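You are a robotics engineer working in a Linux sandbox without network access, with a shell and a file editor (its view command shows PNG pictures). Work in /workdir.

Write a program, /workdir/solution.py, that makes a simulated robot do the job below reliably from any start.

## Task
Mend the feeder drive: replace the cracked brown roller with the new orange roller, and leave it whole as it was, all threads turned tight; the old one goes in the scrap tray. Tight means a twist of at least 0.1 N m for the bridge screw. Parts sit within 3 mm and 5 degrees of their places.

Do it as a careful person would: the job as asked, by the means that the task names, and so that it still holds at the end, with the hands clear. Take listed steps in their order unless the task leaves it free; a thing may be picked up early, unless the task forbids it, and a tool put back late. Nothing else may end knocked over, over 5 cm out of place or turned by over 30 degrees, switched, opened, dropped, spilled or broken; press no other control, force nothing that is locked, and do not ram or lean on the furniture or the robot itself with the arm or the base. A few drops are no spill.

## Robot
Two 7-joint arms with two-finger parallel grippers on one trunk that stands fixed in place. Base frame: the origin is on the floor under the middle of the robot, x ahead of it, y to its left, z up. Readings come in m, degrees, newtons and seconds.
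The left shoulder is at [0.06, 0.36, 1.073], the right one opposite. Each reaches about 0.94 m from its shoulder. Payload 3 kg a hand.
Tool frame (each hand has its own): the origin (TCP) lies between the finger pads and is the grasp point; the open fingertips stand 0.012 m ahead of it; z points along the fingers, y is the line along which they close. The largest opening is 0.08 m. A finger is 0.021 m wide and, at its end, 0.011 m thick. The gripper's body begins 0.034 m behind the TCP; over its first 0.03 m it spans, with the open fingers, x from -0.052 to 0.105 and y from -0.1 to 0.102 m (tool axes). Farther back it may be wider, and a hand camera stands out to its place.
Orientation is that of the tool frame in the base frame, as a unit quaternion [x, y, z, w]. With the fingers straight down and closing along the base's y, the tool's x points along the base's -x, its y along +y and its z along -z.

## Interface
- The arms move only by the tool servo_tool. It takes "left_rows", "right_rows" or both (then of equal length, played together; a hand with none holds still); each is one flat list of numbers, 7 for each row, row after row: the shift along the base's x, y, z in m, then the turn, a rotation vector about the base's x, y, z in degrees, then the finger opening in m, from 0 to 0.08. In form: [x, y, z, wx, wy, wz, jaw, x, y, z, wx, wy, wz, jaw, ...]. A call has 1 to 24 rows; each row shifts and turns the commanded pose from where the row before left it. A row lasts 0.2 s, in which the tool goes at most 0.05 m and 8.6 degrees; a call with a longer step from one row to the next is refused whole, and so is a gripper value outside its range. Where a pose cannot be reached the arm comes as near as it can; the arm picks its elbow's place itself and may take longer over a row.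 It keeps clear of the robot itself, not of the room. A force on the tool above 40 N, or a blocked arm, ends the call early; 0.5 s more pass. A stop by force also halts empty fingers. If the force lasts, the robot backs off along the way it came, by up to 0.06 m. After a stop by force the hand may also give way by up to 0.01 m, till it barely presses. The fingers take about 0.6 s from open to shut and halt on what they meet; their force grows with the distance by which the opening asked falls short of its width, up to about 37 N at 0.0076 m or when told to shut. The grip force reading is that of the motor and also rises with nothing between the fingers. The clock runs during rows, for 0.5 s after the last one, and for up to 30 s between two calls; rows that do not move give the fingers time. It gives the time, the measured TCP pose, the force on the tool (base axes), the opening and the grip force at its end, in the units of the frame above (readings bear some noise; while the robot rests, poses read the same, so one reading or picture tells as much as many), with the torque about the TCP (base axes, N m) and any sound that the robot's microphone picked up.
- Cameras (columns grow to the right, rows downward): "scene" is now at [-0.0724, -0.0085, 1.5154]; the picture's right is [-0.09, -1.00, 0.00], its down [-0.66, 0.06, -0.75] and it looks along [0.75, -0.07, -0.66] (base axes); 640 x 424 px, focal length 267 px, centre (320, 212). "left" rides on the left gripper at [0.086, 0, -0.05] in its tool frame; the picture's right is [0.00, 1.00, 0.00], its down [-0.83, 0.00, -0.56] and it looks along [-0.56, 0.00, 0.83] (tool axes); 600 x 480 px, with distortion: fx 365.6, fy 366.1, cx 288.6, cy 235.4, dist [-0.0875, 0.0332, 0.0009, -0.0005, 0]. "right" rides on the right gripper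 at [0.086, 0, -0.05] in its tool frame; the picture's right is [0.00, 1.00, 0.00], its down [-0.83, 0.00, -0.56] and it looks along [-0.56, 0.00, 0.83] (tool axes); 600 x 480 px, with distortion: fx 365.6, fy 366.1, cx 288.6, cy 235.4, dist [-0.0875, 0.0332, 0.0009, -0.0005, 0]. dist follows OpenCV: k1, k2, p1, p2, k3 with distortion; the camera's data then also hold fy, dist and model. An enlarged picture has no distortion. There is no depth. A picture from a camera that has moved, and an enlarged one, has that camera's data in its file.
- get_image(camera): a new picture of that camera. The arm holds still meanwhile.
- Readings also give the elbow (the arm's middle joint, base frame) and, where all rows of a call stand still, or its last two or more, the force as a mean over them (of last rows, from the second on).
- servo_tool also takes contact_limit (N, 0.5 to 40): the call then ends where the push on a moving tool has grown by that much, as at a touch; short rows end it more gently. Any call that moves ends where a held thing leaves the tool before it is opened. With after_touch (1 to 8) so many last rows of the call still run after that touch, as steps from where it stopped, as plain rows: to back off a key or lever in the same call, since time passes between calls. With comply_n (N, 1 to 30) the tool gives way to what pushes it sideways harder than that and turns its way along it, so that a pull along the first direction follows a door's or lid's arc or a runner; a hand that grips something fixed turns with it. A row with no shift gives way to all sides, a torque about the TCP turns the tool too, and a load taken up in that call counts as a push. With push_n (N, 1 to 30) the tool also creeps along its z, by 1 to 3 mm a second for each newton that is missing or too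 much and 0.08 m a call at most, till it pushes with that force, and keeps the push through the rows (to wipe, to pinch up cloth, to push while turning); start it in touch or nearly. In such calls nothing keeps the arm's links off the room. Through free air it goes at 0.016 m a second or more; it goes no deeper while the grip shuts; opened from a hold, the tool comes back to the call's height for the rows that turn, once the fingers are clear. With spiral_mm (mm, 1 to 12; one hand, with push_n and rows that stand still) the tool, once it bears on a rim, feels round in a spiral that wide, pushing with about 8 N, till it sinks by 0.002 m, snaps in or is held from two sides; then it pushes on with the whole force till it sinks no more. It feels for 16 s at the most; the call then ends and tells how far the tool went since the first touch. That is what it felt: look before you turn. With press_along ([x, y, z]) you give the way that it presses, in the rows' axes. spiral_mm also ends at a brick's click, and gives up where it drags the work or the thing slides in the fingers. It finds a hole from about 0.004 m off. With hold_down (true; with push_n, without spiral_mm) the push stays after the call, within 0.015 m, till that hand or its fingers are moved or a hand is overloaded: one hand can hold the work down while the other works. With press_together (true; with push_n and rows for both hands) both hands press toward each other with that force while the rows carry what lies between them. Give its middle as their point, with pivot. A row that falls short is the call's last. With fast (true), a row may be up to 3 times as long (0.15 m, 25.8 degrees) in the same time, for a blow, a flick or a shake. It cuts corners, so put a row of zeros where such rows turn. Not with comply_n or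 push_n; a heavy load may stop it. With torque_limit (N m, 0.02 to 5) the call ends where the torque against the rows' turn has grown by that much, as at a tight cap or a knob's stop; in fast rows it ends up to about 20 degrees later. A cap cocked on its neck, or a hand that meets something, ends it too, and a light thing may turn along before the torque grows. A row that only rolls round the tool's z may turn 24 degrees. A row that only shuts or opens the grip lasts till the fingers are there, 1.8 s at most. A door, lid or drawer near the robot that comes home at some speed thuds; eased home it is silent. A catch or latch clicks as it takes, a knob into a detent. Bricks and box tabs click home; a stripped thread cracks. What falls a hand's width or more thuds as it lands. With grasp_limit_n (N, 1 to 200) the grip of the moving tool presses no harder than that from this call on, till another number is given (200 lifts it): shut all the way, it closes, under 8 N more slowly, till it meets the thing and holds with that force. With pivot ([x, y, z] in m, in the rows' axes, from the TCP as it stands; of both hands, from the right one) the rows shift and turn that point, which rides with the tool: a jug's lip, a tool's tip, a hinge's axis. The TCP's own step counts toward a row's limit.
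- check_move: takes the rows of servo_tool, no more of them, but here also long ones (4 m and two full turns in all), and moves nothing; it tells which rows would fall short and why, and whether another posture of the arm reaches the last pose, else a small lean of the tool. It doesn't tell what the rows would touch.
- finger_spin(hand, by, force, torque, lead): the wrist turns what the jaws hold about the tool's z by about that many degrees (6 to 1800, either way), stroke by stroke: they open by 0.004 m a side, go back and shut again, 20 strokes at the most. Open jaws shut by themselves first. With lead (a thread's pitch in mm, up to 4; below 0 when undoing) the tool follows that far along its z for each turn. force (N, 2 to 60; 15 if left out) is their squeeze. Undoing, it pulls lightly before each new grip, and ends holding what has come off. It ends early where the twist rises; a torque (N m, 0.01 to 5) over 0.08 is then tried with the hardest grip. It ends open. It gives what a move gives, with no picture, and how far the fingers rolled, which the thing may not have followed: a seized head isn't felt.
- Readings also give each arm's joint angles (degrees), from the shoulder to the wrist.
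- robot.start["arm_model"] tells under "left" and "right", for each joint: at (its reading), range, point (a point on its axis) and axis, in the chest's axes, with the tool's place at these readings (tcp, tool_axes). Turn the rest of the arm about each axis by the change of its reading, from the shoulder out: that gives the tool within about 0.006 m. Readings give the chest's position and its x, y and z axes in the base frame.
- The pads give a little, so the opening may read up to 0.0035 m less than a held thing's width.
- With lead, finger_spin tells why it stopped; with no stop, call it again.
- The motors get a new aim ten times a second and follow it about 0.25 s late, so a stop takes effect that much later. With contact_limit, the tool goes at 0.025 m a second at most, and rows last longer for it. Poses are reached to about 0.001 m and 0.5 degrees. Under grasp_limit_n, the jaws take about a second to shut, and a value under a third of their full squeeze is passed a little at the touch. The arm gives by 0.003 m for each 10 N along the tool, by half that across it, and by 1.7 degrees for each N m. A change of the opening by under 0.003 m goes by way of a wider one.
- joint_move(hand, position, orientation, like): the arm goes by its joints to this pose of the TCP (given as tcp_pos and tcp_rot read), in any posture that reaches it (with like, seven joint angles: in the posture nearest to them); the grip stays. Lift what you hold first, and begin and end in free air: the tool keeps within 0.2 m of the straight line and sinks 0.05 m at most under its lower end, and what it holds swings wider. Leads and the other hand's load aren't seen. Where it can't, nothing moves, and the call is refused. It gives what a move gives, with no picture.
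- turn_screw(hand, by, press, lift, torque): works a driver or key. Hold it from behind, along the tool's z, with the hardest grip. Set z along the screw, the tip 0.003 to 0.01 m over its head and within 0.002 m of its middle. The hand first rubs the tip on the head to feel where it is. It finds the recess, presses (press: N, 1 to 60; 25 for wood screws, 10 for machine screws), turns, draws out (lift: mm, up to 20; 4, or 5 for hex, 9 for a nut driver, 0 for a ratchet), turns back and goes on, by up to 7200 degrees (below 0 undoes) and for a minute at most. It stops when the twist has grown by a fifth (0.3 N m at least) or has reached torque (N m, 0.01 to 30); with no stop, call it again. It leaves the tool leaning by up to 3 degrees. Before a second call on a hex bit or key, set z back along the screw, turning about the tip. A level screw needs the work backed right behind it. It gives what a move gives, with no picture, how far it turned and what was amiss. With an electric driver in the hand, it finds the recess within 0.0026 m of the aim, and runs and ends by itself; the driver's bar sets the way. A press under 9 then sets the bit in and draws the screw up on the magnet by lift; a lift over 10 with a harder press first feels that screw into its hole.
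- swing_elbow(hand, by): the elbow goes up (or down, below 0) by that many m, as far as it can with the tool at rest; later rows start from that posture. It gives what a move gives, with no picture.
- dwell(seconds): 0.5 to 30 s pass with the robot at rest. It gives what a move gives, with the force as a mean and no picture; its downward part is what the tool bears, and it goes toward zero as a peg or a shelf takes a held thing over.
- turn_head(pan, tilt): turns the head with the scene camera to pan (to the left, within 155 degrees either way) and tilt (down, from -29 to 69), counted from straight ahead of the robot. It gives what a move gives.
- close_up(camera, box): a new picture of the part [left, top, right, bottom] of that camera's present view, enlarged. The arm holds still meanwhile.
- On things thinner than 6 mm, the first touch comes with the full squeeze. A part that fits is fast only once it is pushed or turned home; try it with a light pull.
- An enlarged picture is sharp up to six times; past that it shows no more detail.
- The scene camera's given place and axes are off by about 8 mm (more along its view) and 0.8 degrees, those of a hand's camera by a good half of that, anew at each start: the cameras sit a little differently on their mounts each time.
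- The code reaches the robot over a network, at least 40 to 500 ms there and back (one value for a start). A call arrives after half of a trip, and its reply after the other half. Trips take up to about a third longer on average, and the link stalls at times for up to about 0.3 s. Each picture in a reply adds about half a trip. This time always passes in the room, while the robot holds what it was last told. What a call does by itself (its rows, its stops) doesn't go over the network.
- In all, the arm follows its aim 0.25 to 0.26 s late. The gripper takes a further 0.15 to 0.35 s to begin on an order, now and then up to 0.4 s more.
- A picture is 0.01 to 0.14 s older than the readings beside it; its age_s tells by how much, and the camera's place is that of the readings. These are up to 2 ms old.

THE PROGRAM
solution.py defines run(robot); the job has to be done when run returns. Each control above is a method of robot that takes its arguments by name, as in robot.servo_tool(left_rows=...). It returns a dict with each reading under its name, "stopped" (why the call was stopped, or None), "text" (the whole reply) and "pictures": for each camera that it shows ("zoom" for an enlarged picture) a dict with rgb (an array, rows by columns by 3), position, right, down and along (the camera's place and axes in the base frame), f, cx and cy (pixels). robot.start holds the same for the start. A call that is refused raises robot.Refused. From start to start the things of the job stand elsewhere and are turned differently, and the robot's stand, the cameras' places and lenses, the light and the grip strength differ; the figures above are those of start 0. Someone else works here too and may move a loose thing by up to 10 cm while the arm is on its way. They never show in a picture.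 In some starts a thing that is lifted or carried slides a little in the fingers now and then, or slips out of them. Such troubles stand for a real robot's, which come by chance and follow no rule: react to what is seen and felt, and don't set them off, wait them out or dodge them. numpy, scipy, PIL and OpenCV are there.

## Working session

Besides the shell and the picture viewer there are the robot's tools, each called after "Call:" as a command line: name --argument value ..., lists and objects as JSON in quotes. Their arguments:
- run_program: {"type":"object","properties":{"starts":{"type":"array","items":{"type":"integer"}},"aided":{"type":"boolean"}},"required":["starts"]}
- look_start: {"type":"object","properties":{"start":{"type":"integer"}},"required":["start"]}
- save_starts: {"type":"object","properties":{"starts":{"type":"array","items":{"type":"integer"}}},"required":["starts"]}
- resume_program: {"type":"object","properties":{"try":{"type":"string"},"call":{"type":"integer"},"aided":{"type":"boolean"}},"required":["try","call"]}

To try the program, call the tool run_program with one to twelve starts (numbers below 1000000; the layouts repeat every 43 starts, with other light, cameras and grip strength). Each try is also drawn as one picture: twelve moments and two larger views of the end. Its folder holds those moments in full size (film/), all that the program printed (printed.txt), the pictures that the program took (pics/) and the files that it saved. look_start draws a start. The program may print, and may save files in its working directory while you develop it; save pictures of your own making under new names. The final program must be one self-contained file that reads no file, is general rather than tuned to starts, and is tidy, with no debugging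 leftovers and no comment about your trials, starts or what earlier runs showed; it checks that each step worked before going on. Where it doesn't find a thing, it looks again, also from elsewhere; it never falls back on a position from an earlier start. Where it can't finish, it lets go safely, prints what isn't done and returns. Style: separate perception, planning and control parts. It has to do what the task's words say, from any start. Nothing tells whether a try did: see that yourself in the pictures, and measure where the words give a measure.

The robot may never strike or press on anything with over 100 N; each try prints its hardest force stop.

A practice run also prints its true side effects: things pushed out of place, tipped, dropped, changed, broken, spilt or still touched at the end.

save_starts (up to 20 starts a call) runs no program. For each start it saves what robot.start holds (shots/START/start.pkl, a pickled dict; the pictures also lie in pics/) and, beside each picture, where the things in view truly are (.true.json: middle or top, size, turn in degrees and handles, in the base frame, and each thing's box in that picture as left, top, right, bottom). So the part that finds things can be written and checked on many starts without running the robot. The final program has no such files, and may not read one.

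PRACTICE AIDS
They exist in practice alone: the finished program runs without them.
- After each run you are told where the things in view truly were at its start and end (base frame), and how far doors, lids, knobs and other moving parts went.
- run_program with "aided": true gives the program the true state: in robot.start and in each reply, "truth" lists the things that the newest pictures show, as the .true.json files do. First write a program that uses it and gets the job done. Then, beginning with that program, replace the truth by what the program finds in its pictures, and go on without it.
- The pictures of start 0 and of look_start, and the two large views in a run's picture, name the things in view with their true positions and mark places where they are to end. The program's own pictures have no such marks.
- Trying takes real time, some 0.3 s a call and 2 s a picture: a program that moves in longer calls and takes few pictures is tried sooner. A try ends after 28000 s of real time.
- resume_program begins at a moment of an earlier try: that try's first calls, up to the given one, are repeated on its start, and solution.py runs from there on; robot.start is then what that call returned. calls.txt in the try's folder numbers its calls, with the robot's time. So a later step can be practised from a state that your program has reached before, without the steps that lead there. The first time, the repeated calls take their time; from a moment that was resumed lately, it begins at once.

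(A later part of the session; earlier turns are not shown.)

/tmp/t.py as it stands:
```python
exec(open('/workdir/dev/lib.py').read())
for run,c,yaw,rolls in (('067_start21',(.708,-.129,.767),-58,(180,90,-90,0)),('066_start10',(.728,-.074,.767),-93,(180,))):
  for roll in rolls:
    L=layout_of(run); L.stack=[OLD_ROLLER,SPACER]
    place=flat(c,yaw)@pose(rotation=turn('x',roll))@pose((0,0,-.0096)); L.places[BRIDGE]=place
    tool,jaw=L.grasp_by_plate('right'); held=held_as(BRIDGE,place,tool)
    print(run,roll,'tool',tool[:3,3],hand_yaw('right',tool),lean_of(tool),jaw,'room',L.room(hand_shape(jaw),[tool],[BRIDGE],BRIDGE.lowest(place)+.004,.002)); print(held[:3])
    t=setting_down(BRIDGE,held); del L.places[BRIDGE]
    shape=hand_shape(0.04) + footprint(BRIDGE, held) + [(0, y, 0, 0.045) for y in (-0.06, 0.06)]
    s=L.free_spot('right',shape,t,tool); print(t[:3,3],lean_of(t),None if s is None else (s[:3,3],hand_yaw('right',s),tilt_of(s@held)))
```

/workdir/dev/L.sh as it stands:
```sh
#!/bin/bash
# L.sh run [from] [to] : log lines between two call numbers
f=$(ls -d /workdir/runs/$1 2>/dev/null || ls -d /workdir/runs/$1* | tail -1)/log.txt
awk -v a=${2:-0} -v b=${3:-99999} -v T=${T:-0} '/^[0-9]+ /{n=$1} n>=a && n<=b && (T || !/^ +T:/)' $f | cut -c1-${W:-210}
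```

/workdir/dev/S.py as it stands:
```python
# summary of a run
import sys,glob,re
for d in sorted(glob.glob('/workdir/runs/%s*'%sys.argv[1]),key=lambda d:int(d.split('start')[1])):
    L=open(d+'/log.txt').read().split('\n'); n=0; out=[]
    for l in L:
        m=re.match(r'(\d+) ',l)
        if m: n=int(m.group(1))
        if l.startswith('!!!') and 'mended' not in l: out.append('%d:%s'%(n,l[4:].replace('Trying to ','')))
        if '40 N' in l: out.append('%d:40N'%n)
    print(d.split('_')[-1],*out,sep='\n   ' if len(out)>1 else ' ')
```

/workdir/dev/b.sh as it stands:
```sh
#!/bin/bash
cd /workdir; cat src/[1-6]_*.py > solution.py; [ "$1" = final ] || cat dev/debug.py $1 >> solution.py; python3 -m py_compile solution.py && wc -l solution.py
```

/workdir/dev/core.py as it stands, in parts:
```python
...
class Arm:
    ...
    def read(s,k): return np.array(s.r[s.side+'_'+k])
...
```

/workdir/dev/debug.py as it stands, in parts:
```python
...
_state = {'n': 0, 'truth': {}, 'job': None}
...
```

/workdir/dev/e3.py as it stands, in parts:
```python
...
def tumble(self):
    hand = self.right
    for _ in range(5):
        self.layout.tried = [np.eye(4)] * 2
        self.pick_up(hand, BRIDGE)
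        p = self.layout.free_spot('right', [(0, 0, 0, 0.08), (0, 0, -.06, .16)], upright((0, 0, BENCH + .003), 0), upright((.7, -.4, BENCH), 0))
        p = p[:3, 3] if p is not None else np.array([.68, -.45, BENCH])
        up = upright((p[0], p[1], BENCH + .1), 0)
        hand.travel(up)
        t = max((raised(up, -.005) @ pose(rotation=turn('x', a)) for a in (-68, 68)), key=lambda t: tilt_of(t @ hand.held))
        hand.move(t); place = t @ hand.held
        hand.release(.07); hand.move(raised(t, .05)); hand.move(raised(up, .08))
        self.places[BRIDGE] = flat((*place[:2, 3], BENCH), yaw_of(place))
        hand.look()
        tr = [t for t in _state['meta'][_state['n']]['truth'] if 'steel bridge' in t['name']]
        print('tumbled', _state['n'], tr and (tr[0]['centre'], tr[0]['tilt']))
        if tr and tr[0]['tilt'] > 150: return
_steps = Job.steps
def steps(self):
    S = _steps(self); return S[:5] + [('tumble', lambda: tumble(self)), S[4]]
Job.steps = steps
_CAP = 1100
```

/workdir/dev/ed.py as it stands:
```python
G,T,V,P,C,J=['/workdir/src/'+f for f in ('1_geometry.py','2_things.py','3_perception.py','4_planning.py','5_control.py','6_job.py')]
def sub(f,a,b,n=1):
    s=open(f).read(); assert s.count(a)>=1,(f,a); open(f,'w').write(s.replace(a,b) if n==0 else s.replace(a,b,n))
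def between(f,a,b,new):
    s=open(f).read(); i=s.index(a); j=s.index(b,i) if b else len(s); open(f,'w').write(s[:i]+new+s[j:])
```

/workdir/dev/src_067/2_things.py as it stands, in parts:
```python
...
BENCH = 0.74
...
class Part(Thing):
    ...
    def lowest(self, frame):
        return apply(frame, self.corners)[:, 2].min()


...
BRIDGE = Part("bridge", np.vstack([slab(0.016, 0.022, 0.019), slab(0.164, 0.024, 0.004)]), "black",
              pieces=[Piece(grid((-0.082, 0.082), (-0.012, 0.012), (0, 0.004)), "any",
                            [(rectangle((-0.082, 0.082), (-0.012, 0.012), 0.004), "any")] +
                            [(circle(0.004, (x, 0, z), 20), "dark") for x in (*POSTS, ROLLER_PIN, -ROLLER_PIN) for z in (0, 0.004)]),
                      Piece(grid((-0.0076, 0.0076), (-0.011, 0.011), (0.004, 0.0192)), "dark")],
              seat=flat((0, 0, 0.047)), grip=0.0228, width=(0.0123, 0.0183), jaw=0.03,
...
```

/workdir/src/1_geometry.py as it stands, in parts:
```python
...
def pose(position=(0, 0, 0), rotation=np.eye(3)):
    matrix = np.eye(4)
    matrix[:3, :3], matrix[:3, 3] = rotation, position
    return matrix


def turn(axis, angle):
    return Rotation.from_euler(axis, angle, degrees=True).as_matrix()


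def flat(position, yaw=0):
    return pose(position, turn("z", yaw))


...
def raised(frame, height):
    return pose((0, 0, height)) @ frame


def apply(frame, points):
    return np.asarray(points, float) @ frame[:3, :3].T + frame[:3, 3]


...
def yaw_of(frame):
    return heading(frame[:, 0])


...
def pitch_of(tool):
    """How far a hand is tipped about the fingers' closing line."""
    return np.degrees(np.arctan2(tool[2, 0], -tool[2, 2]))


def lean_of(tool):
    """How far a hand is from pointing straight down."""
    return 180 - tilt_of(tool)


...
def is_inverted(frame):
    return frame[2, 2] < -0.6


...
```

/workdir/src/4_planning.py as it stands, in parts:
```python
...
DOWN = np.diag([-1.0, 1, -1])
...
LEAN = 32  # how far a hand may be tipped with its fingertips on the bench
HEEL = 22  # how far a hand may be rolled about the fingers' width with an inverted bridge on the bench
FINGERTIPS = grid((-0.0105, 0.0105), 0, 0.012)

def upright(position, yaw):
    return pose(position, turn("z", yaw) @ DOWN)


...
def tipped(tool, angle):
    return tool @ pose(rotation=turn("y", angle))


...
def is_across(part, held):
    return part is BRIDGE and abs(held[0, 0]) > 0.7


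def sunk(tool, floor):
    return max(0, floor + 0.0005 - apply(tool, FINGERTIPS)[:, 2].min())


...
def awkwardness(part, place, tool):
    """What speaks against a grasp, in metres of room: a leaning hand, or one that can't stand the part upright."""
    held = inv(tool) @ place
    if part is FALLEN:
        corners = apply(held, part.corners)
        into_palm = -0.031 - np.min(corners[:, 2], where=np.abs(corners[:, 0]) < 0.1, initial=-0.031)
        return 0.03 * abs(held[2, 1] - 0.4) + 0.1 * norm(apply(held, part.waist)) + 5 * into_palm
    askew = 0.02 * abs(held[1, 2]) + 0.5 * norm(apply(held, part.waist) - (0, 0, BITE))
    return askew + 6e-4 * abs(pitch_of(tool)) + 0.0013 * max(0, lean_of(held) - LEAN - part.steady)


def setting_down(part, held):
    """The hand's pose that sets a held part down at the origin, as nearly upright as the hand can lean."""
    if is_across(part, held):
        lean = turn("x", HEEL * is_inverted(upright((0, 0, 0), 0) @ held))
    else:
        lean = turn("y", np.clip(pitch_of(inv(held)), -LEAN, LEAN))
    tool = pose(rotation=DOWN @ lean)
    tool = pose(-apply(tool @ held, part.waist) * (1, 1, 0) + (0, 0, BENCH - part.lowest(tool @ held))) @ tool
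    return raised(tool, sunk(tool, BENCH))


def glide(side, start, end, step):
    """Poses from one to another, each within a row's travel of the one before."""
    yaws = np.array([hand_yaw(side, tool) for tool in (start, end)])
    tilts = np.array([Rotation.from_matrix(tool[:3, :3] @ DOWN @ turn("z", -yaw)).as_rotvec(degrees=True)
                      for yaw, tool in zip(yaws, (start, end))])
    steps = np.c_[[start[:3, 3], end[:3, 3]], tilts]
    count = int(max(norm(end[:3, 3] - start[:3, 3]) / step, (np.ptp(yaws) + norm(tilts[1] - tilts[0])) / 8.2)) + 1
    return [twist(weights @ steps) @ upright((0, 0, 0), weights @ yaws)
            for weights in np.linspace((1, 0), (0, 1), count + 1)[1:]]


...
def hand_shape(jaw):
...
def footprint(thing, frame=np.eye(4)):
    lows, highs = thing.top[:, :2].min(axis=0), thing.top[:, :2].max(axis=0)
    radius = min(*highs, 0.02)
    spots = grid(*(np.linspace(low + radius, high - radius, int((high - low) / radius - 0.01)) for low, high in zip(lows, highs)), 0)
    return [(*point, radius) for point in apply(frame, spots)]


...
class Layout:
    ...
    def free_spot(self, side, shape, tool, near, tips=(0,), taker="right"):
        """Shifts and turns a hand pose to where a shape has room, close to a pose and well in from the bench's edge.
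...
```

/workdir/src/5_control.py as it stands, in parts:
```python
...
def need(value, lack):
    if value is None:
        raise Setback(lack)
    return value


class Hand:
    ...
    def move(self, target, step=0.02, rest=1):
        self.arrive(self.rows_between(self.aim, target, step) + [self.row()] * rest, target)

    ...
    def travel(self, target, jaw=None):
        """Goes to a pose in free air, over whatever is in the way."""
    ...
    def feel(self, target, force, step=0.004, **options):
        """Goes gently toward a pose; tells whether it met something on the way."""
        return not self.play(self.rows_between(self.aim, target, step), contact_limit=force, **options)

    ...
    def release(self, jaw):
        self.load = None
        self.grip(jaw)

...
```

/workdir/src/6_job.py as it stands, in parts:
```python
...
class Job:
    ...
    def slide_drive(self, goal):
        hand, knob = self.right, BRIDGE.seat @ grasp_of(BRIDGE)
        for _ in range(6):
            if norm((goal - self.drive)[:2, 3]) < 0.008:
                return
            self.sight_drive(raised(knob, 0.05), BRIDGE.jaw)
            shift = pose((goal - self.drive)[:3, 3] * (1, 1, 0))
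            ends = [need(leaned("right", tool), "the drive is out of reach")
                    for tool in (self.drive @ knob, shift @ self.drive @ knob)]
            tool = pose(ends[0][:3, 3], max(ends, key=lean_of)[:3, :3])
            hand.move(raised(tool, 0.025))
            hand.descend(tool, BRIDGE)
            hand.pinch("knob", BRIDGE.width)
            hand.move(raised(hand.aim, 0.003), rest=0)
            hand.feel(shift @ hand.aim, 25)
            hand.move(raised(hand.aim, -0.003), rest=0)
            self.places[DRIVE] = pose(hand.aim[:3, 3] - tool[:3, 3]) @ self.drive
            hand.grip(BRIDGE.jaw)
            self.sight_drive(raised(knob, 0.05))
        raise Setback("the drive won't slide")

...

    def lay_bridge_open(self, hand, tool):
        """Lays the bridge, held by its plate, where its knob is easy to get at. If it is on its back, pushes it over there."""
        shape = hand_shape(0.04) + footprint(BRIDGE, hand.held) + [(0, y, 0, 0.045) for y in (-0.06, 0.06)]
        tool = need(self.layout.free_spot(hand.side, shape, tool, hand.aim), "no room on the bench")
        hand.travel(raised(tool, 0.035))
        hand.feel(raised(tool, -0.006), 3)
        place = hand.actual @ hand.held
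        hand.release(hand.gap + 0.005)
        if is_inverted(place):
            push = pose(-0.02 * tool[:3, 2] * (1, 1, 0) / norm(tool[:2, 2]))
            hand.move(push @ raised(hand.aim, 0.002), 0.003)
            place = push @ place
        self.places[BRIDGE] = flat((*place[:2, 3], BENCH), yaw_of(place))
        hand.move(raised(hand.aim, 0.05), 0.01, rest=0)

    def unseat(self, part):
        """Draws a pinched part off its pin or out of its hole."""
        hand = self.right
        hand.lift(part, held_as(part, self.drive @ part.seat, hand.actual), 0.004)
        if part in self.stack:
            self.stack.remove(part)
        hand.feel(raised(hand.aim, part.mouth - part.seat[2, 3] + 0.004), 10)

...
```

```bash
cd /workdir; cat > /tmp/p.py <<'E'
exec(open('/workdir/dev/ed.py').read())
sub(P,"HEEL = 22  # how far a hand may be rolled about the fingers' width with an inverted bridge on the bench\n","HEEL, HEEL_HEIGHT = 46, 0.06  # the roll at which an inverted bridge tips out of the fingers, and how low the hand gets then\n")
between(P,"def setting_down(","def glide(",'''def setting_down(part, held):
    """The hand's pose that sets a held part down at the origin, as nearly upright as the hand can lean."""
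    tool = upright((0, 0, 0), 0)
    if not is_across(part, held):
        tool = tipped(tool, np.clip(pitch_of(inv(held)), -LEAN, LEAN))
    elif is_inverted(tool @ held):
        return pose((0, 0, BENCH + HEEL_HEIGHT), DOWN @ turn("x", HEEL))
    tool = pose(-apply(tool @ held, part.waist) * (1, 1, 0) + (0, 0, BENCH - part.lowest(tool @ held))) @ tool
    return raised(tool, sunk(tool, BENCH))


''')
sub(P,"max(0, lean_of(held) - LEAN - part.steady)","max(0, min(lean_of(held), 130) - LEAN - part.steady)")
between(J,"    def lay_bridge_open(","    def unseat(",'''    def lay_bridge_open(self, hand, tool):
        """Lays the bridge, held by its plate, where its knob is easy to get at. If it is on its back, tips it out there."""
        beside = [(*apply(inv(tool), (0, y, BENCH)), 0.035) for y in (-0.04, 0.04)]
        shape = hand_shape(0.04) + footprint(BRIDGE, hand.held) + beside
        tool = need(self.layout.free_spot(hand.side, shape, tool, hand.aim), "no room on the bench")
        hand.travel(raised(tool, 0.03))
        hand.feel(raised(tool, -0.004), 3)
        place = hand.actual @ hand.held
        hand.release(hand.gap + 0.012)
        self.places[BRIDGE] = flat((*place[:2, 3], BENCH), yaw_of(place))
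        hand.move(raised(hand.aim, 0.05), 0.01, rest=0)

''')
E
python3 /tmp/p.py
python3 - <<'E'
s=open('/workdir/dev/e3.py').read()
s=s.replace("S = _steps(self); return S[:5]","S = _steps(self)\n    global _CAP\n    if abs([t for t in _state['robot'].start['truth'] if 'base' in t['name']][0]['centre'][0] - .743) > .0006: return S\n    _CAP = 760\n    return S[:5]").replace("_CAP = 1100","").replace("range(5)","range(6)")
open('/workdir/dev/e3.py','w').write(s)
E
dev/b.sh dev/e3.py
sed -i 's/shape=hand_shape(0.04).*/shape=hand_shape(0.04) + footprint(BRIDGE, held) + [(*apply(inv(t), (0, y, BENCH)), 0.035) for y in (-0.04, 0.04)]/; s/; print(held\[:3\])//' /tmp/t.py; python3 /tmp/t.py
```

```text
2113 solution.py
067_start21 180 tool [ 0.6963 -0.1103  0.7796] 122.0 0.0 0.03599999999999991 room [0.0021]
[0.  0.  0.8] 46.0 (array([ 0.81 , -0.425,  0.8  ]), np.float64(122.0), np.float64(134.0))
067_start21 90 tool [ 0.7028 -0.1063  0.782 ] 122.0 0.0 0.015999999999999893 room [0.0021]
[ 0.022  -0.0143  0.767 ] 0.0 (array([ 0.7955, -0.4288,  0.767 ]), np.float64(122.0), np.float64(90.0))
067_start21 -90 tool [ 0.7132 -0.1517  0.782 ] 122.0 0.0 0.015999999999999893 room [0.013]
[-0.022   0.0143  0.767 ] 0.0 (array([ 0.787 , -0.4377,  0.767 ]), np.float64(62.0), np.float64(89.99999999999999))
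067_start21 0 tool [ 0.6963 -0.1103  0.7699] 122.0 0.0 0.03599999999999991 room [0.]
[0.022  0.     0.7525] 0.0 (array([ 0.7833, -0.4363,  0.7525]), np.float64(122.0), np.float64(8.537736462515939e-07))
066_start10 180 tool [ 0.728  -0.074   0.7796] 87.0 1.2074182791366184e-06 0.03599999999999991 room [0.0038]
[0.  0.  0.8] 46.0 (array([ 0.705, -0.32 ,  0.8  ]), np.float64(87.0), np.float64(134.0))
```

Call:
run_program --starts '[10,26,27,28]' --aided true

```text
start 10: the program ran to its end; ended at 449 s after 215 calls; force stops 2, the hardest at 40 N; side effects: none; picture: runs/071_start10/film.png
truly, at the start (base frame, m): feeder drive base middle [0.743, -0.002, 0.767], turned -93.0 degrees; tape sprocket middle [0.744, 0.021, 0.772], turned -93.0 degrees; new orange roller middle [0.667, -0.179, 0.749], turned 127.0 degrees; brass spacer middle [0.742, -0.024, 0.781], turned -93.0 degrees; steel bridge middle [0.743, -0.002, 0.797], turned -93.0 degrees; bridge screw middle [0.747, 0.068, 0.789], turned -93.0 degrees; bridge screw middle [0.74, -0.072, 0.789], turned -93.0 degrees; cracked brown roller middle [0.742, -0.024, 0.768], turned -93.0 degrees; scrap top [0.85, 0.3, 0.744], turned -90.0 degrees; cross screwdriver middle [0.832, -0.255, 0.846], turned -107.0 degrees; scrap tray middle [0.85, 0.3, 0.755], turned -90.0 degrees
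truly, at the end (base frame, m): feeder drive base middle [0.705, -0.033, 0.767], turned -93.0 degrees; tape sprocket middle [0.706, -0.01, 0.772], turned -93.0 degrees; new orange roller middle [0.667, -0.179, 0.749], turned 127.0 degrees; brass spacer middle [0.704, -0.055, 0.781], turned -93.0 degrees; steel bridge middle [0.734, -0.455, 0.75], turned -119.0 degrees; bridge screw middle [0.737, -0.348, 0.746], turned -54.0 degrees; bridge screw middle [0.704, -0.26, 0.746], turned -71.0 degrees; cracked brown roller middle [0.704, -0.055, 0.768], turned -93.0 degrees; scrap top [0.85, 0.3, 0.744], turned -90.0 degrees
tumbled 156 ([0.637, -0.401, 0.75], 180)
Trying to take off the bridge: the right hand was stopped on its way
The feeder drive is mended.
real 355 s, calls 215

start 26: the program ran to its end; ended at 179 s after 60 calls; force stops 0; side effects: none; picture: runs/071_start26/film.png
truly, at the start (base frame, m): feeder drive base middle [0.769, 0.087, 0.767], turned -115.0 degrees; tape sprocket middle [0.778, 0.107, 0.772], turned -115.0 degrees; new orange roller middle [0.734, -0.314, 0.749], turned -60.0 degrees; brass spacer middle [0.759, 0.067, 0.781], turned -115.0 degrees; steel bridge middle [0.769, 0.087, 0.797], turned -115.0 degrees; bridge screw middle [0.798, 0.151, 0.789], turned -115.0 degrees; bridge screw middle [0.74, 0.023, 0.789], turned -115.0 degrees; cracked brown roller middle [0.759, 0.067, 0.768], turned -115.0 degrees; scrap top [0.85, 0.3, 0.744], turned -90.0 degrees; scrap tray middle [0.85, 0.3, 0.755], turned -90.0 degrees; cross screwdriver middle [0.832, -0.256, 0.846], turned -107.0 degrees
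truly, at the end (base frame, m): feeder drive base middle [0.769, 0.087, 0.767], turned -115.0 degrees; tape sprocket middle [0.778, 0.107, 0.772], turned -115.0 degrees; new orange roller middle [0.734, -0.314, 0.749], turned -60.0 degrees; brass spacer middle [0.759, 0.067, 0.781], turned -115.0 degrees; steel bridge middle [0.769, 0.087, 0.797], turned -115.0 degrees; bridge screw middle [0.798, 0.151, 0.789], turned -115.0 degrees; bridge screw middle [0.74, 0.023, 0.789], turned -115.0 degrees; cracked brown roller middle [0.759, 0.067, 0.768], turned -115.0 degrees; scrap top [0.85, 0.3, 0.744], turned -90.0 degrees
Trying to look over the bench: the right hand can't get where it should
Trying to look over the bench: the right hand can't get where it should
Trying to look over the bench: the right hand can't get where it should
Trying to look over the bench: the right hand can't get where it should
Trying to look over the bench: the right hand can't get where it should
Trying to look over the bench: the right hand can't get where it should
Trying to look over the bench: the right hand can't get where it should
Not done: look over the bench; bring the drive within reach; take out the first screw; take out the second screw; take off the bridge; take off the spacer; take off the cracked roller; put the cracked roller in the scrap tray; put on the new roller; put on the spacer; put on the bridge; put in the first screw; put in the second screw; tighten the screws; put the screwdriver back; put the drive back in its place
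real 131 s, calls 60

start 27: the program ran to its end; ended at 953 s after 558 calls; force stops 1, the hardest at 40 N; side effects: none; picture: runs/071_start27/film.png
truly, at the start (base frame, m): feeder drive base middle [0.726, -0.083, 0.767], turned -86.0 degrees; tape sprocket middle [0.725, -0.061, 0.772], turned -86.0 degrees; new orange roller middle [0.646, -0.26, 0.749], turned 80.0 degrees; brass spacer middle [0.728, -0.106, 0.781], turned -86.0 degrees; steel bridge middle [0.726, -0.083, 0.797], turned -86.0 degrees; bridge screw middle [0.722, -0.014, 0.789], turned -86.0 degrees; bridge screw middle [0.731, -0.153, 0.789], turned -86.0 degrees; cracked brown roller middle [0.728, -0.106, 0.768], turned -86.0 degrees; scrap top [0.8, 0.2, 0.744], turned -90.0 degrees; cross screwdriver middle [0.782, -0.356, 0.846], turned -107.0 degrees; scrap tray middle [0.8, 0.2, 0.755], turned -90.0 degrees
truly, at the end (base frame, m): feeder drive base middle [0.726, -0.083, 0.767], turned -87.0 degrees; tape sprocket middle [0.724, -0.06, 0.772], turned -87.0 degrees; new orange roller middle [0.726, -0.105, 0.768], turned 154.0 degrees; brass spacer middle [0.727, -0.105, 0.781], turned -82.0 degrees; steel bridge middle [0.726, -0.083, 0.797], turned -88.0 degrees; bridge screw middle [0.729, -0.152, 0.789], turned 131.0 degrees; cracked brown roller middle [0.808, 0.199, 0.753], turned 156.0 degrees; scrap top [0.801, 0.2, 0.744], turned -90.0 degrees; cross screwdriver middle [0.778, -0.357, 0.846], turned -88.0 degrees
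Trying to put on the new roller: the new roller doesn't go on its pin
The feeder drive is mended.
real 685 s, calls 558

start 28: the program ran to its end; ended at 1927 s after 827 calls; force stops 1, the hardest at 40 N; side effects: none; picture: runs/071_start28/film.png
truly, at the start (base frame, m): feeder drive base middle [0.693, 0.035, 0.767], turned -117.0 degrees; tape sprocket middle [0.703, 0.055, 0.772], turned -117.0 degrees; new orange roller middle [0.635, -0.185, 0.749], turned 40.0 degrees; brass spacer middle [0.682, 0.015, 0.781], turned -117.0 degrees; steel bridge middle [0.693, 0.035, 0.797], turned -117.0 degrees; bridge screw middle [0.724, 0.097, 0.789], turned -117.0 degrees; bridge screw middle [0.661, -0.028, 0.789], turned -117.0 degrees; cracked brown roller middle [0.682, 0.015, 0.768], turned -117.0 degrees; scrap top [0.8, 0.25, 0.744], turned -90.0 degrees; cross screwdriver middle [0.782, -0.306, 0.846], turned -107.0 degrees; scrap tray middle [0.8, 0.25, 0.755], turned -90.0 degrees
truly, at the end (base frame, m): feeder drive base middle [0.652, 0.004, 0.767], turned -117.0 degrees; tape sprocket middle [0.662, 0.023, 0.772], turned -117.0 degrees; new orange roller middle [0.641, -0.016, 0.768], turned 63.0 degrees; brass spacer middle [0.641, -0.016, 0.781], turned -120.0 degrees; steel bridge middle [0.652, 0.004, 0.797], turned -118.0 degrees; bridge screw middle [0.684, 0.066, 0.789], turned 151.0 degrees; bridge screw middle [0.619, -0.058, 0.789], turned -143.0 degrees; cracked brown roller middle [0.801, 0.252, 0.753], turned -179.0 degrees; scrap top [0.801, 0.25, 0.744], turned -90.0 degrees; cross screwdriver middle [0.752, -0.302, 0.816], turned -164.0 degrees
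Trying to put the screwdriver back: can't find the fallen screwdriver
Trying to put the screwdriver back: can't find the fallen screwdriver
Not done: put the screwdriver back; put the drive back in its place
real 1350 s, calls 827
```

```bash
cd /workdir; python3 dev/S.py 071 | cut -c1-150; W=260 dev/L.sh 071_start26 0 16 | grep -v "withdraw.grip"; echo; W=230 dev/L.sh 071_start10 160 185 | grep -v "fit fit_part\|search\|withdraw.grip"| sed 's/ Mz [-0-9.]*//'
```

```text
start10
   156:tumbled 156 ([0.637, -0.401, 0.75], 180)
   169:40N
   169:take off the bridge: the right hand was stopped on its way
   186:40N
start26
   7:look over the bench: the right hand can't get where it should
   15:look over the bench: the right hand can't get where it should
   23:look over the bench: the right hand can't get where it should
   31:look over the bench: the right hand can't get where it should
   39:look over the bench: the right hand can't get where it should
   47:look over the bench: the right hand can't get where it should
   55:look over the bench: the right hand can't get where it should
   60:Not done: look over the bench; bring the drive within reach; take out the first screw; take out the second screw; take off the bridge; take off 
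start27
   279:put on the new roller: the new roller doesn't go on its pin
   372:40N
start28
   313:40N
   661:put the screwdriver back: can't find the fallen screwdriver
   825:put the screwdriver back: can't find the fallen screwdriver
   827:Not done: put the screwdriver back; put the drive back in its place
      mount left [ 88.   -3.9 -46.9] [-34.41  -0.09  90.57]
      mount right [ 91.7  -0.2 -51. ] [-34.13  -0.06  90.88]
===== 0 look over the bench
1 l survey.overviews.travel t4 [ 451.2  452.  1082. ] y-0/0.2 F [0.3, 0.3, 0.4] Mz 0.01 g 0.0799 j-6,-26,-6 
2 r survey.overviews.travel t9 [ 448.8 -448.4 1080.9] y0/0.0 F [0.6, -0.9, -0.7] Mz -0.02 g 0.08 j1,-27,-12 
3 turn_head None look_over_bench.survey.overviews
4 get_image scene look_over_bench.survey.overviews
5 close_up scene look_over_bench.survey.overviews
      search light [771. 103. 740.] y-112 q1.20
      search red [846. 325. 740.] y-90 q1.00
      search yellow [ 834. -233.  740.] y0 q1.28
      search orange [ 728. -290.  740.] y0 q0.89
6 r look_over_bench.calibrate.travel t23 [685.8  44.3 939.8] y-19/0.3 F [-0.8, -1.4, 0.3] Mz 0.02 g 0.06 j31,44,3 
7 r look_over_bench.calibrate.travel t24 [715.3 104.7 937.9] y-21/0.1 F [-0.1, -1.1, 0.1] Mz 0.02 g 0.06 j35,70,2 right hand out of reach, approached as far as the arm can: row 3 (row 3: the arm is stretched; short by 0.019 m and 1.0 degrees)
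!!! Trying to look over the bench: the right hand can't get where it should
10 r recover.withdraw t28 [716.8 104.  955.8] y-21/0.0 F [0.3, 0.5, -0.7] Mz 0.03 g 0.06 j35,68,2 right hand out of reach, approached as far as the arm can: row 3 (row 3: the arm is stretched; short by 0.009 m and 0.0 degrees)
11 r survey.overviews.travel t34 [ 446.6 -452.8  995.8] y0/0.1 F [0.3, 1.3, 0.1] Mz 0.05 g 0.06 j4,-21,-18 
12 r survey.overviews.travel t35 [ 448.2 -450.4 1079.2] y0/0.0 F [0.7, -0.1, -0.1] Mz 0.01 g 0.06 j3,-28,-15 
13 close_up scene look_over_bench.survey.overviews
      search light [771. 103. 740.] y-112 q1.20
      search red [846. 325. 740.] y-90 q1.00
      search yellow [ 834. -233.  740.] y0 q1.28
      search orange [ 728. -290.  740.] y0 q0.89
14 r look_over_bench.calibrate.travel t47 [684.4  42.3 939.5] y-19/0.1 F [1.3, -0.9, -0.3] Mz -0.03 g 0.06 j31,43,2 
15 r look_over_bench.calibrate.travel t48 [715.1 106.9 938.2] y-21/0.0 F [0.2, -0.5, -0.3] Mz 0.01 g 0.06 j35,70,2 right hand out of reach, approached as far as the arm can: row 3 (row 3: the arm is stretched; short by 0.018 m and 1.0 degrees)
!!! Trying to look over the bench: the right hand can't get where it should

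160 get_image right grab.find.close_in
      locate bridge None
161 r find.leads.travel t327 [ 628.4 -461.3  935.6] y-0/0.3 F [0.0, -0.6, 0.5] g 0.0799 j-29,16,19 
162 get_image right grab.find.leads
      locate bridge (array([ 637.2, -400.5,  748.7]), 'y-124/175 q0.77')
163 r find.close_in.travel t333 [ 636.8 -400.6  800.8] y-34/0.8 F [0.2, -0.1, 0.7] g 0.0401 j-18,31,13 
164 get_image right grab.find.close_in
      locate bridge (array([ 637.9, -399.1,  749.7]), 'y56/180 q0.35')
165 r pick_up.grab.travel t341 [ 638.4 -398.4  786.1] y56/0.5 F [-0.3, 0.7, -0.1] g 0.0359 j-33,37,28 
166 r pick_up.grab.feel t343 [ 637.6 -399.   761.3] y56/0.5 F [-1.0, 0.2, 0.4] g 0.0359 j-32,40,26 
167 r pick_up.grab.grip t344 [ 638.  -399.6  761.8] y56/0.5 F [0.0, -0.5, 2.6] g 0.0237 j-32,40,26 
168 r pick_up.grab.feel t346 [ 636.7 -399.9  773. ] y56/0.3 F [-0.9, -1.2, -1.8] g 0.0237 j-32,39,27 
169 r lay_down.lay_bridge_open.travel t349 [ 680.3 -408.   774.6] y56/37.6 F [-0.9, -0.1, 1.7] g 0.0237 j6,40,-14 stopped in row 8 (right hand): the force on the tool passed its limit at 40 N (the readings are from after t
!!! Trying to take off the bridge: the right hand was stopped on its way
171 r recover.withdraw t351 [ 679.  -407.   824.6] y56/37.6 F [1.2, 0.0, -1.9] g 0.0237 j7,32,-15 
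172 r lay_down.lay_bridge_open.travel t354 [ 690.1 -410.3  829.3] y56/45.8 F [0.4, 0.1, -1.8] g 0.0237 j9,33,-15 
173 r lay_down.lay_bridge_open.feel t356 [ 688.8 -408.8  794.9] y56/45.8 F [-0.3, -0.6, -2.2] g 0.0237 j8,37,-13 
174 r lay_down.lay_bridge_open.grip t358 [ 688.8 -408.8  795.1] y56/45.8 F [0.5, -0.2, 0.1] g 0.0356 j8,37,-13 
175 r lay_down.lay_bridge_open.move t359 [ 689.2 -409.   845.2] y56/45.7 F [0.4, 0.8, -0.3] g 0.0356 j10,31,-17 
176 r find.close_in.travel t365 [ 690.1 -411.4  811. ] y-34/0.2 F [-0.5, -0.5, -0.1] g 0.0394 j-16,36,12 
177 get_image right grab.find.close_in
      locate bridge (array([ 698.1, -418.5,  751. ]), 'y61/171 q0.68')
178 r find.close_in.travel t370 [ 696.2 -416.2  802.7] y-30/0.3 F [0.1, -0.2, 0.4] g 0.0394 j-17,39,12 
179 get_image right grab.find.close_in
180 r pick_up.grab.travel t374 [ 697.6 -417.3  789. ] y61/0.4 F [0.2, -0.3, 1.2] g 0.0376 j-32,44,28 
181 r pick_up.grab.feel t376 [ 697.4 -419.6  764.3] y61/0.5 F [0.5, 0.4, -0.3] g 0.0376 j-31,48,28 
182 r pick_up.grab.grip t378 [ 697.4 -419.6  764.4] y61/0.4 F [0.7, -0.5, -0.9] g 0.0237 j-31,48,28 
183 r pick_up.grab.feel t379 [ 698.  -418.7  777.8] y61/0.4 F [-0.2, -1.2, -1.9] g 0.0237 j-32,46,28 
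184 r lay_down.lay_bridge_open.travel t383 [ 689.4 -425.1  828.9] y61/45.3 F [0.6, 0.5, -1.6] g 0.0237 j8,34,-16 
185 r lay_down.lay_bridge_open.feel t386 [ 690.1 -424.2  796. ] y61/45.3 F [-1.1, -0.3, -1.9] g 0.0237 j5,38,-13 
```

```bash
cd /workdir; n=$(grep "===== .* put the screwdriver back" runs/071_start28/log.txt | head -1 | cut -d' ' -f2); echo $n; T=1 W=200 dev/L.sh 071_start28 $((n-2)) $((n+45)) | grep -v "fit fit_part\|withdraw.grip" | sed 's/T:.*screwdc/T: screwdc/; s/ Mz [-0-9.]*//; s/T: basef.*/T: -/' | head -90
```

```text
451
449 r tighten_screws.tighten t830 [685.6  69.3 994.3] y53/7.2 F [-0.5, -0.5, 8.8] g 0.019 j26,39,11 
      T: -
450 r tighten_screws.tighten t832 [685.5  69.4 994.3] y56/7.1 F [-0.5, 2.1, 9.1] g 0.019 j26,39,12 
      T: -
451 r tighten_screws.tighten.feel t833 [ 684.6   70.  1001.6] y56/6.7 F [0.6, 0.3, -1.5] g 0.019 j26,39,12 
===== 451 put the screwdriver back
452 r return_driver.measure_tip.travel t838 [ 748.5 -140.6  948.8] y-4/0.6 F [-0.5, 0.0, -1.3] g 0.019 j19,38,-1 
453 close_up right return_driver.measure_tip
      T: -
454 r return_driver.measure_tip.feel t840 [ 748.9 -141.   938.9] y-4/0.7 F [-0.3, 0.4, 0.3] g 0.019 j19,39,-1 stopped in row 7 (right hand): touch
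455 r return_driver.measure_tip.move t841 [ 749.  -140.3  959.4] y-4/0.7 F [-0.3, -0.2, -1.4] g 0.019 j19,38,-1 
456 r return_driver.travel t845 [ 774.5 -295.4 1030. ] y15/8.1 F [0.0, -0.2, 0.1] g 0.019 j6,28,-1 
457 r return_driver.holster_driver.move t846 [ 774.5 -295.4 1030. ] y15/8.1 F [-0.7, 0.2, -0.4] g 0.019 j6,28,-1 
458 r return_driver.holster_driver.feel t848 [ 775.3 -294.6 1012.3] y15/8.1 F [-0.1, 0.4, 0.8] g 0.019 j6,29,-0 stopped in row 7 (right hand): touch
459 r return_driver.holster_driver.feel t850 [ 775.5 -294.4 1028.5] y15/8.1 F [0.4, -0.2, -1.3] g 0.019 j6,28,-0 
460 r return_driver.holster_driver.move t851 [ 771.3 -297.7 1029.6] y15/8.1 F [-0.2, 0.0, -0.5] g 0.019 j5,27,-0 
461 r return_driver.holster_driver.feel t853 [ 772.6 -297.6 1012.1] y14/8.4 F [-1.0, 0.7, 1.3] g 0.019 j5,28,-0 stopped in row 7 (right hand): touch
462 r return_driver.holster_driver.feel t854 [ 772.  -298.3 1027.5] y15/8.4 F [0.2, 0.4, -0.4] g 0.019 j5,27,-0 
463 r return_driver.holster_driver.move t855 [ 779.  -296.  1027.7] y15/7.8 F [-0.6, -0.3, 0.2] g 0.019 j5,29,-0 
464 r return_driver.holster_driver.feel t857 [ 779.4 -295.  1011.7] y15/7.8 F [0.7, 0.7, 0.0] g 0.019 j5,30,-0 stopped in row 7 (right hand): touch
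465 r return_driver.holster_driver.feel t859 [ 779.  -295.7 1027.3] y15/7.8 F [0.2, -0.8, -0.5] g 0.019 j5,29,-0 
466 r return_driver.holster_driver.move t860 [ 773.8 -292.9 1027.3] y15/7.8 F [0.3, -0.2, -0.5] g 0.019 j6,28,-0 
467 r return_driver.holster_driver.feel t862 [ 774.8 -292.2 1011.5] y15/7.9 F [0.9, 0.9, 1.0] g 0.019 j6,29,-0 stopped in row 7 (right hand): touch
468 r return_driver.holster_driver.feel t863 [ 775.6 -293.  1026.7] y15/7.8 F [0.0, 0.3, -1.0] g 0.019 j6,28,-0 
469 r return_driver.holster_driver.move t864 [ 773.8 -301.1 1027.7] y15/7.8 F [-0.2, 1.1, -0.8] g 0.019 j5,28,-0 
470 r return_driver.holster_driver.feel t866 [ 773.2 -300.3 1011.3] y15/7.9 F [1.1, -0.1, 0.3] g 0.019 j5,28,-0 stopped in row 7 (right hand): touch
471 r return_driver.holster_driver.feel t867 [ 775.2 -299.5 1027.2] y15/7.8 F [0.3, -0.3, -0.8] g 0.019 j5,28,-0 
472 r return_driver.holster_driver.move t868 [ 775.1 -293.7 1026.4] y15/7.8 F [-0.5, -0.4, -1.1] g 0.019 j5,28,-0 
473 r return_driver.holster_driver.feel t870 [ 776.5 -293.4 1010.5] y15/7.9 F [0.2, 1.0, 0.7] g 0.019 j5,29,-0 stopped in row 7 (right hand): touch
474 r return_driver.holster_driver.feel t872 [ 777.  -293.7 1027.7] y15/7.8 F [0.2, -0.1, -1.0] g 0.019 j5,28,-0 
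475 r return_driver.holster_driver.move t873 [ 777.8 -299.8 1027.2] y15/7.8 F [-0.1, 0.8, -1.0] g 0.019 j5,28,-0 
476 r return_driver.holster_driver.feel t874 [ 778.3 -296.9 1011. ] y15/7.8 F [0.1, 0.4, 0.4] g 0.019 j5,29,-0 stopped in row 7 (right hand): touch
477 r return_driver.holster_driver.feel t876 [ 778.9 -299.1 1027.3] y15/7.8 F [0.8, 0.3, -1.2] g 0.019 j5,29,-0 
478 r return_driver.holster_driver.move t877 [ 768.8 -294.3 1027.4] y15/7.8 F [0.0, -0.7, -1.3] g 0.019 j5,27,-0 
479 r return_driver.holster_driver.feel t879 [ 770.7 -294.4 1010.6] y15/7.8 F [0.8, -0.1, 0.1] g 0.019 j5,28,-0 stopped in row 7 (right hand): touch
480 r return_driver.holster_driver.feel t881 [ 768.9 -295.3 1027. ] y15/7.8 F [0.1, -0.2, 0.1] g 0.019 j5,27,0 
481 r return_driver.holster_driver.move t882 [ 771.8 -300.6 1026.1] y15/7.8 F [-0.5, -0.2, -1.9] g 0.019 j5,27,-0 
482 r return_driver.holster_driver.feel t884 [ 772.3 -300.2 1010.8] y15/7.8 F [0.1, 0.1, 0.7] g 0.019 j5,28,-0 stopped in row 7 (right hand): touch
483 r return_driver.holster_driver.feel t885 [ 772.3 -300.7 1025.9] y15/7.8 F [-1.2, -0.3, -1.1] g 0.019 j5,27,-0 
484 r return_driver.holster_driver.move t886 [ 780.  -291.4 1026.7] y15/7.8 F [0.2, -0.8, -0.4] g 0.019 j5,29,0 
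485 r return_driver.holster_driver.feel t888 [ 782.2 -293.  1010.9] y15/7.8 F [-0.5, -0.5, 0.4] g 0.019 j5,30,0 stopped in row 7 (right hand): touch
486 r return_driver.holster_driver.feel t889 [ 779.7 -292.2 1025.7] y15/7.8 F [0.2, -0.1, -0.6] g 0.019 j5,29,0 
487 r return_driver.holster_driver.move t890 [ 785.  -298.9 1024.9] y15/7.8 F [0.5, -0.4, -1.5] g 0.019 j5,30,0 
488 r return_driver.holster_driver.feel t892 [ 784.1 -298.4 1010.2] y15/7.9 F [-0.6, -0.2, 0.6] g 0.019 j5,31,0 stopped in row 6 (right hand): touch
489 r return_driver.holster_driver.feel t894 [ 784.4 -299.4 1024.8] y15/7.9 F [0.5, 0.3, -0.3] g 0.019 j5,30,0 
490 r return_driver.holster_driver.move t895 [ 773.  -288.8 1024.6] y15/7.8 F [0.1, 0.1, -1.0] g 0.019 j6,28,0 
491 r return_driver.holster_driver.feel t896 [ 775.  -288.3 1009. ] y15/7.9 F [1.2, 0.4, 0.8] g 0.019 j6,29,0 stopped in row 7 (right hand): touch
492 r return_driver.holster_driver.feel t898 [ 774.3 -288.3 1025.8] y15/7.8 F [0.5, -0.3, -1.2] g 0.019 j6,28,0 
493 r return_driver.holster_driver.move t899 [ 776.8 -303.1 1025.1] y15/7.8 F [-0.5, 0.4, -0.9] g 0.019 j4,28,0 
494 r return_driver.holster_driver.feel t901 [ 778.2 -303.  1009. ] y15/7.8 F [-0.5, -0.6, -0.4] g 0.019 j4,30,0 stopped in row 7 (right hand): touch
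495 r return_driver.holster_driver.feel t902 [ 778.3 -302.5 1026.9] y15/7.9 F [0.2, -0.2, -0.5] g 0.019 j4,28,0 
496 r return_driver.holster_driver.move t904 [ 767.8 -300.5 1026.7] y15/7.9 F [-0.2, -0.2, -0.8] g 0.019 j5,27,0 
```

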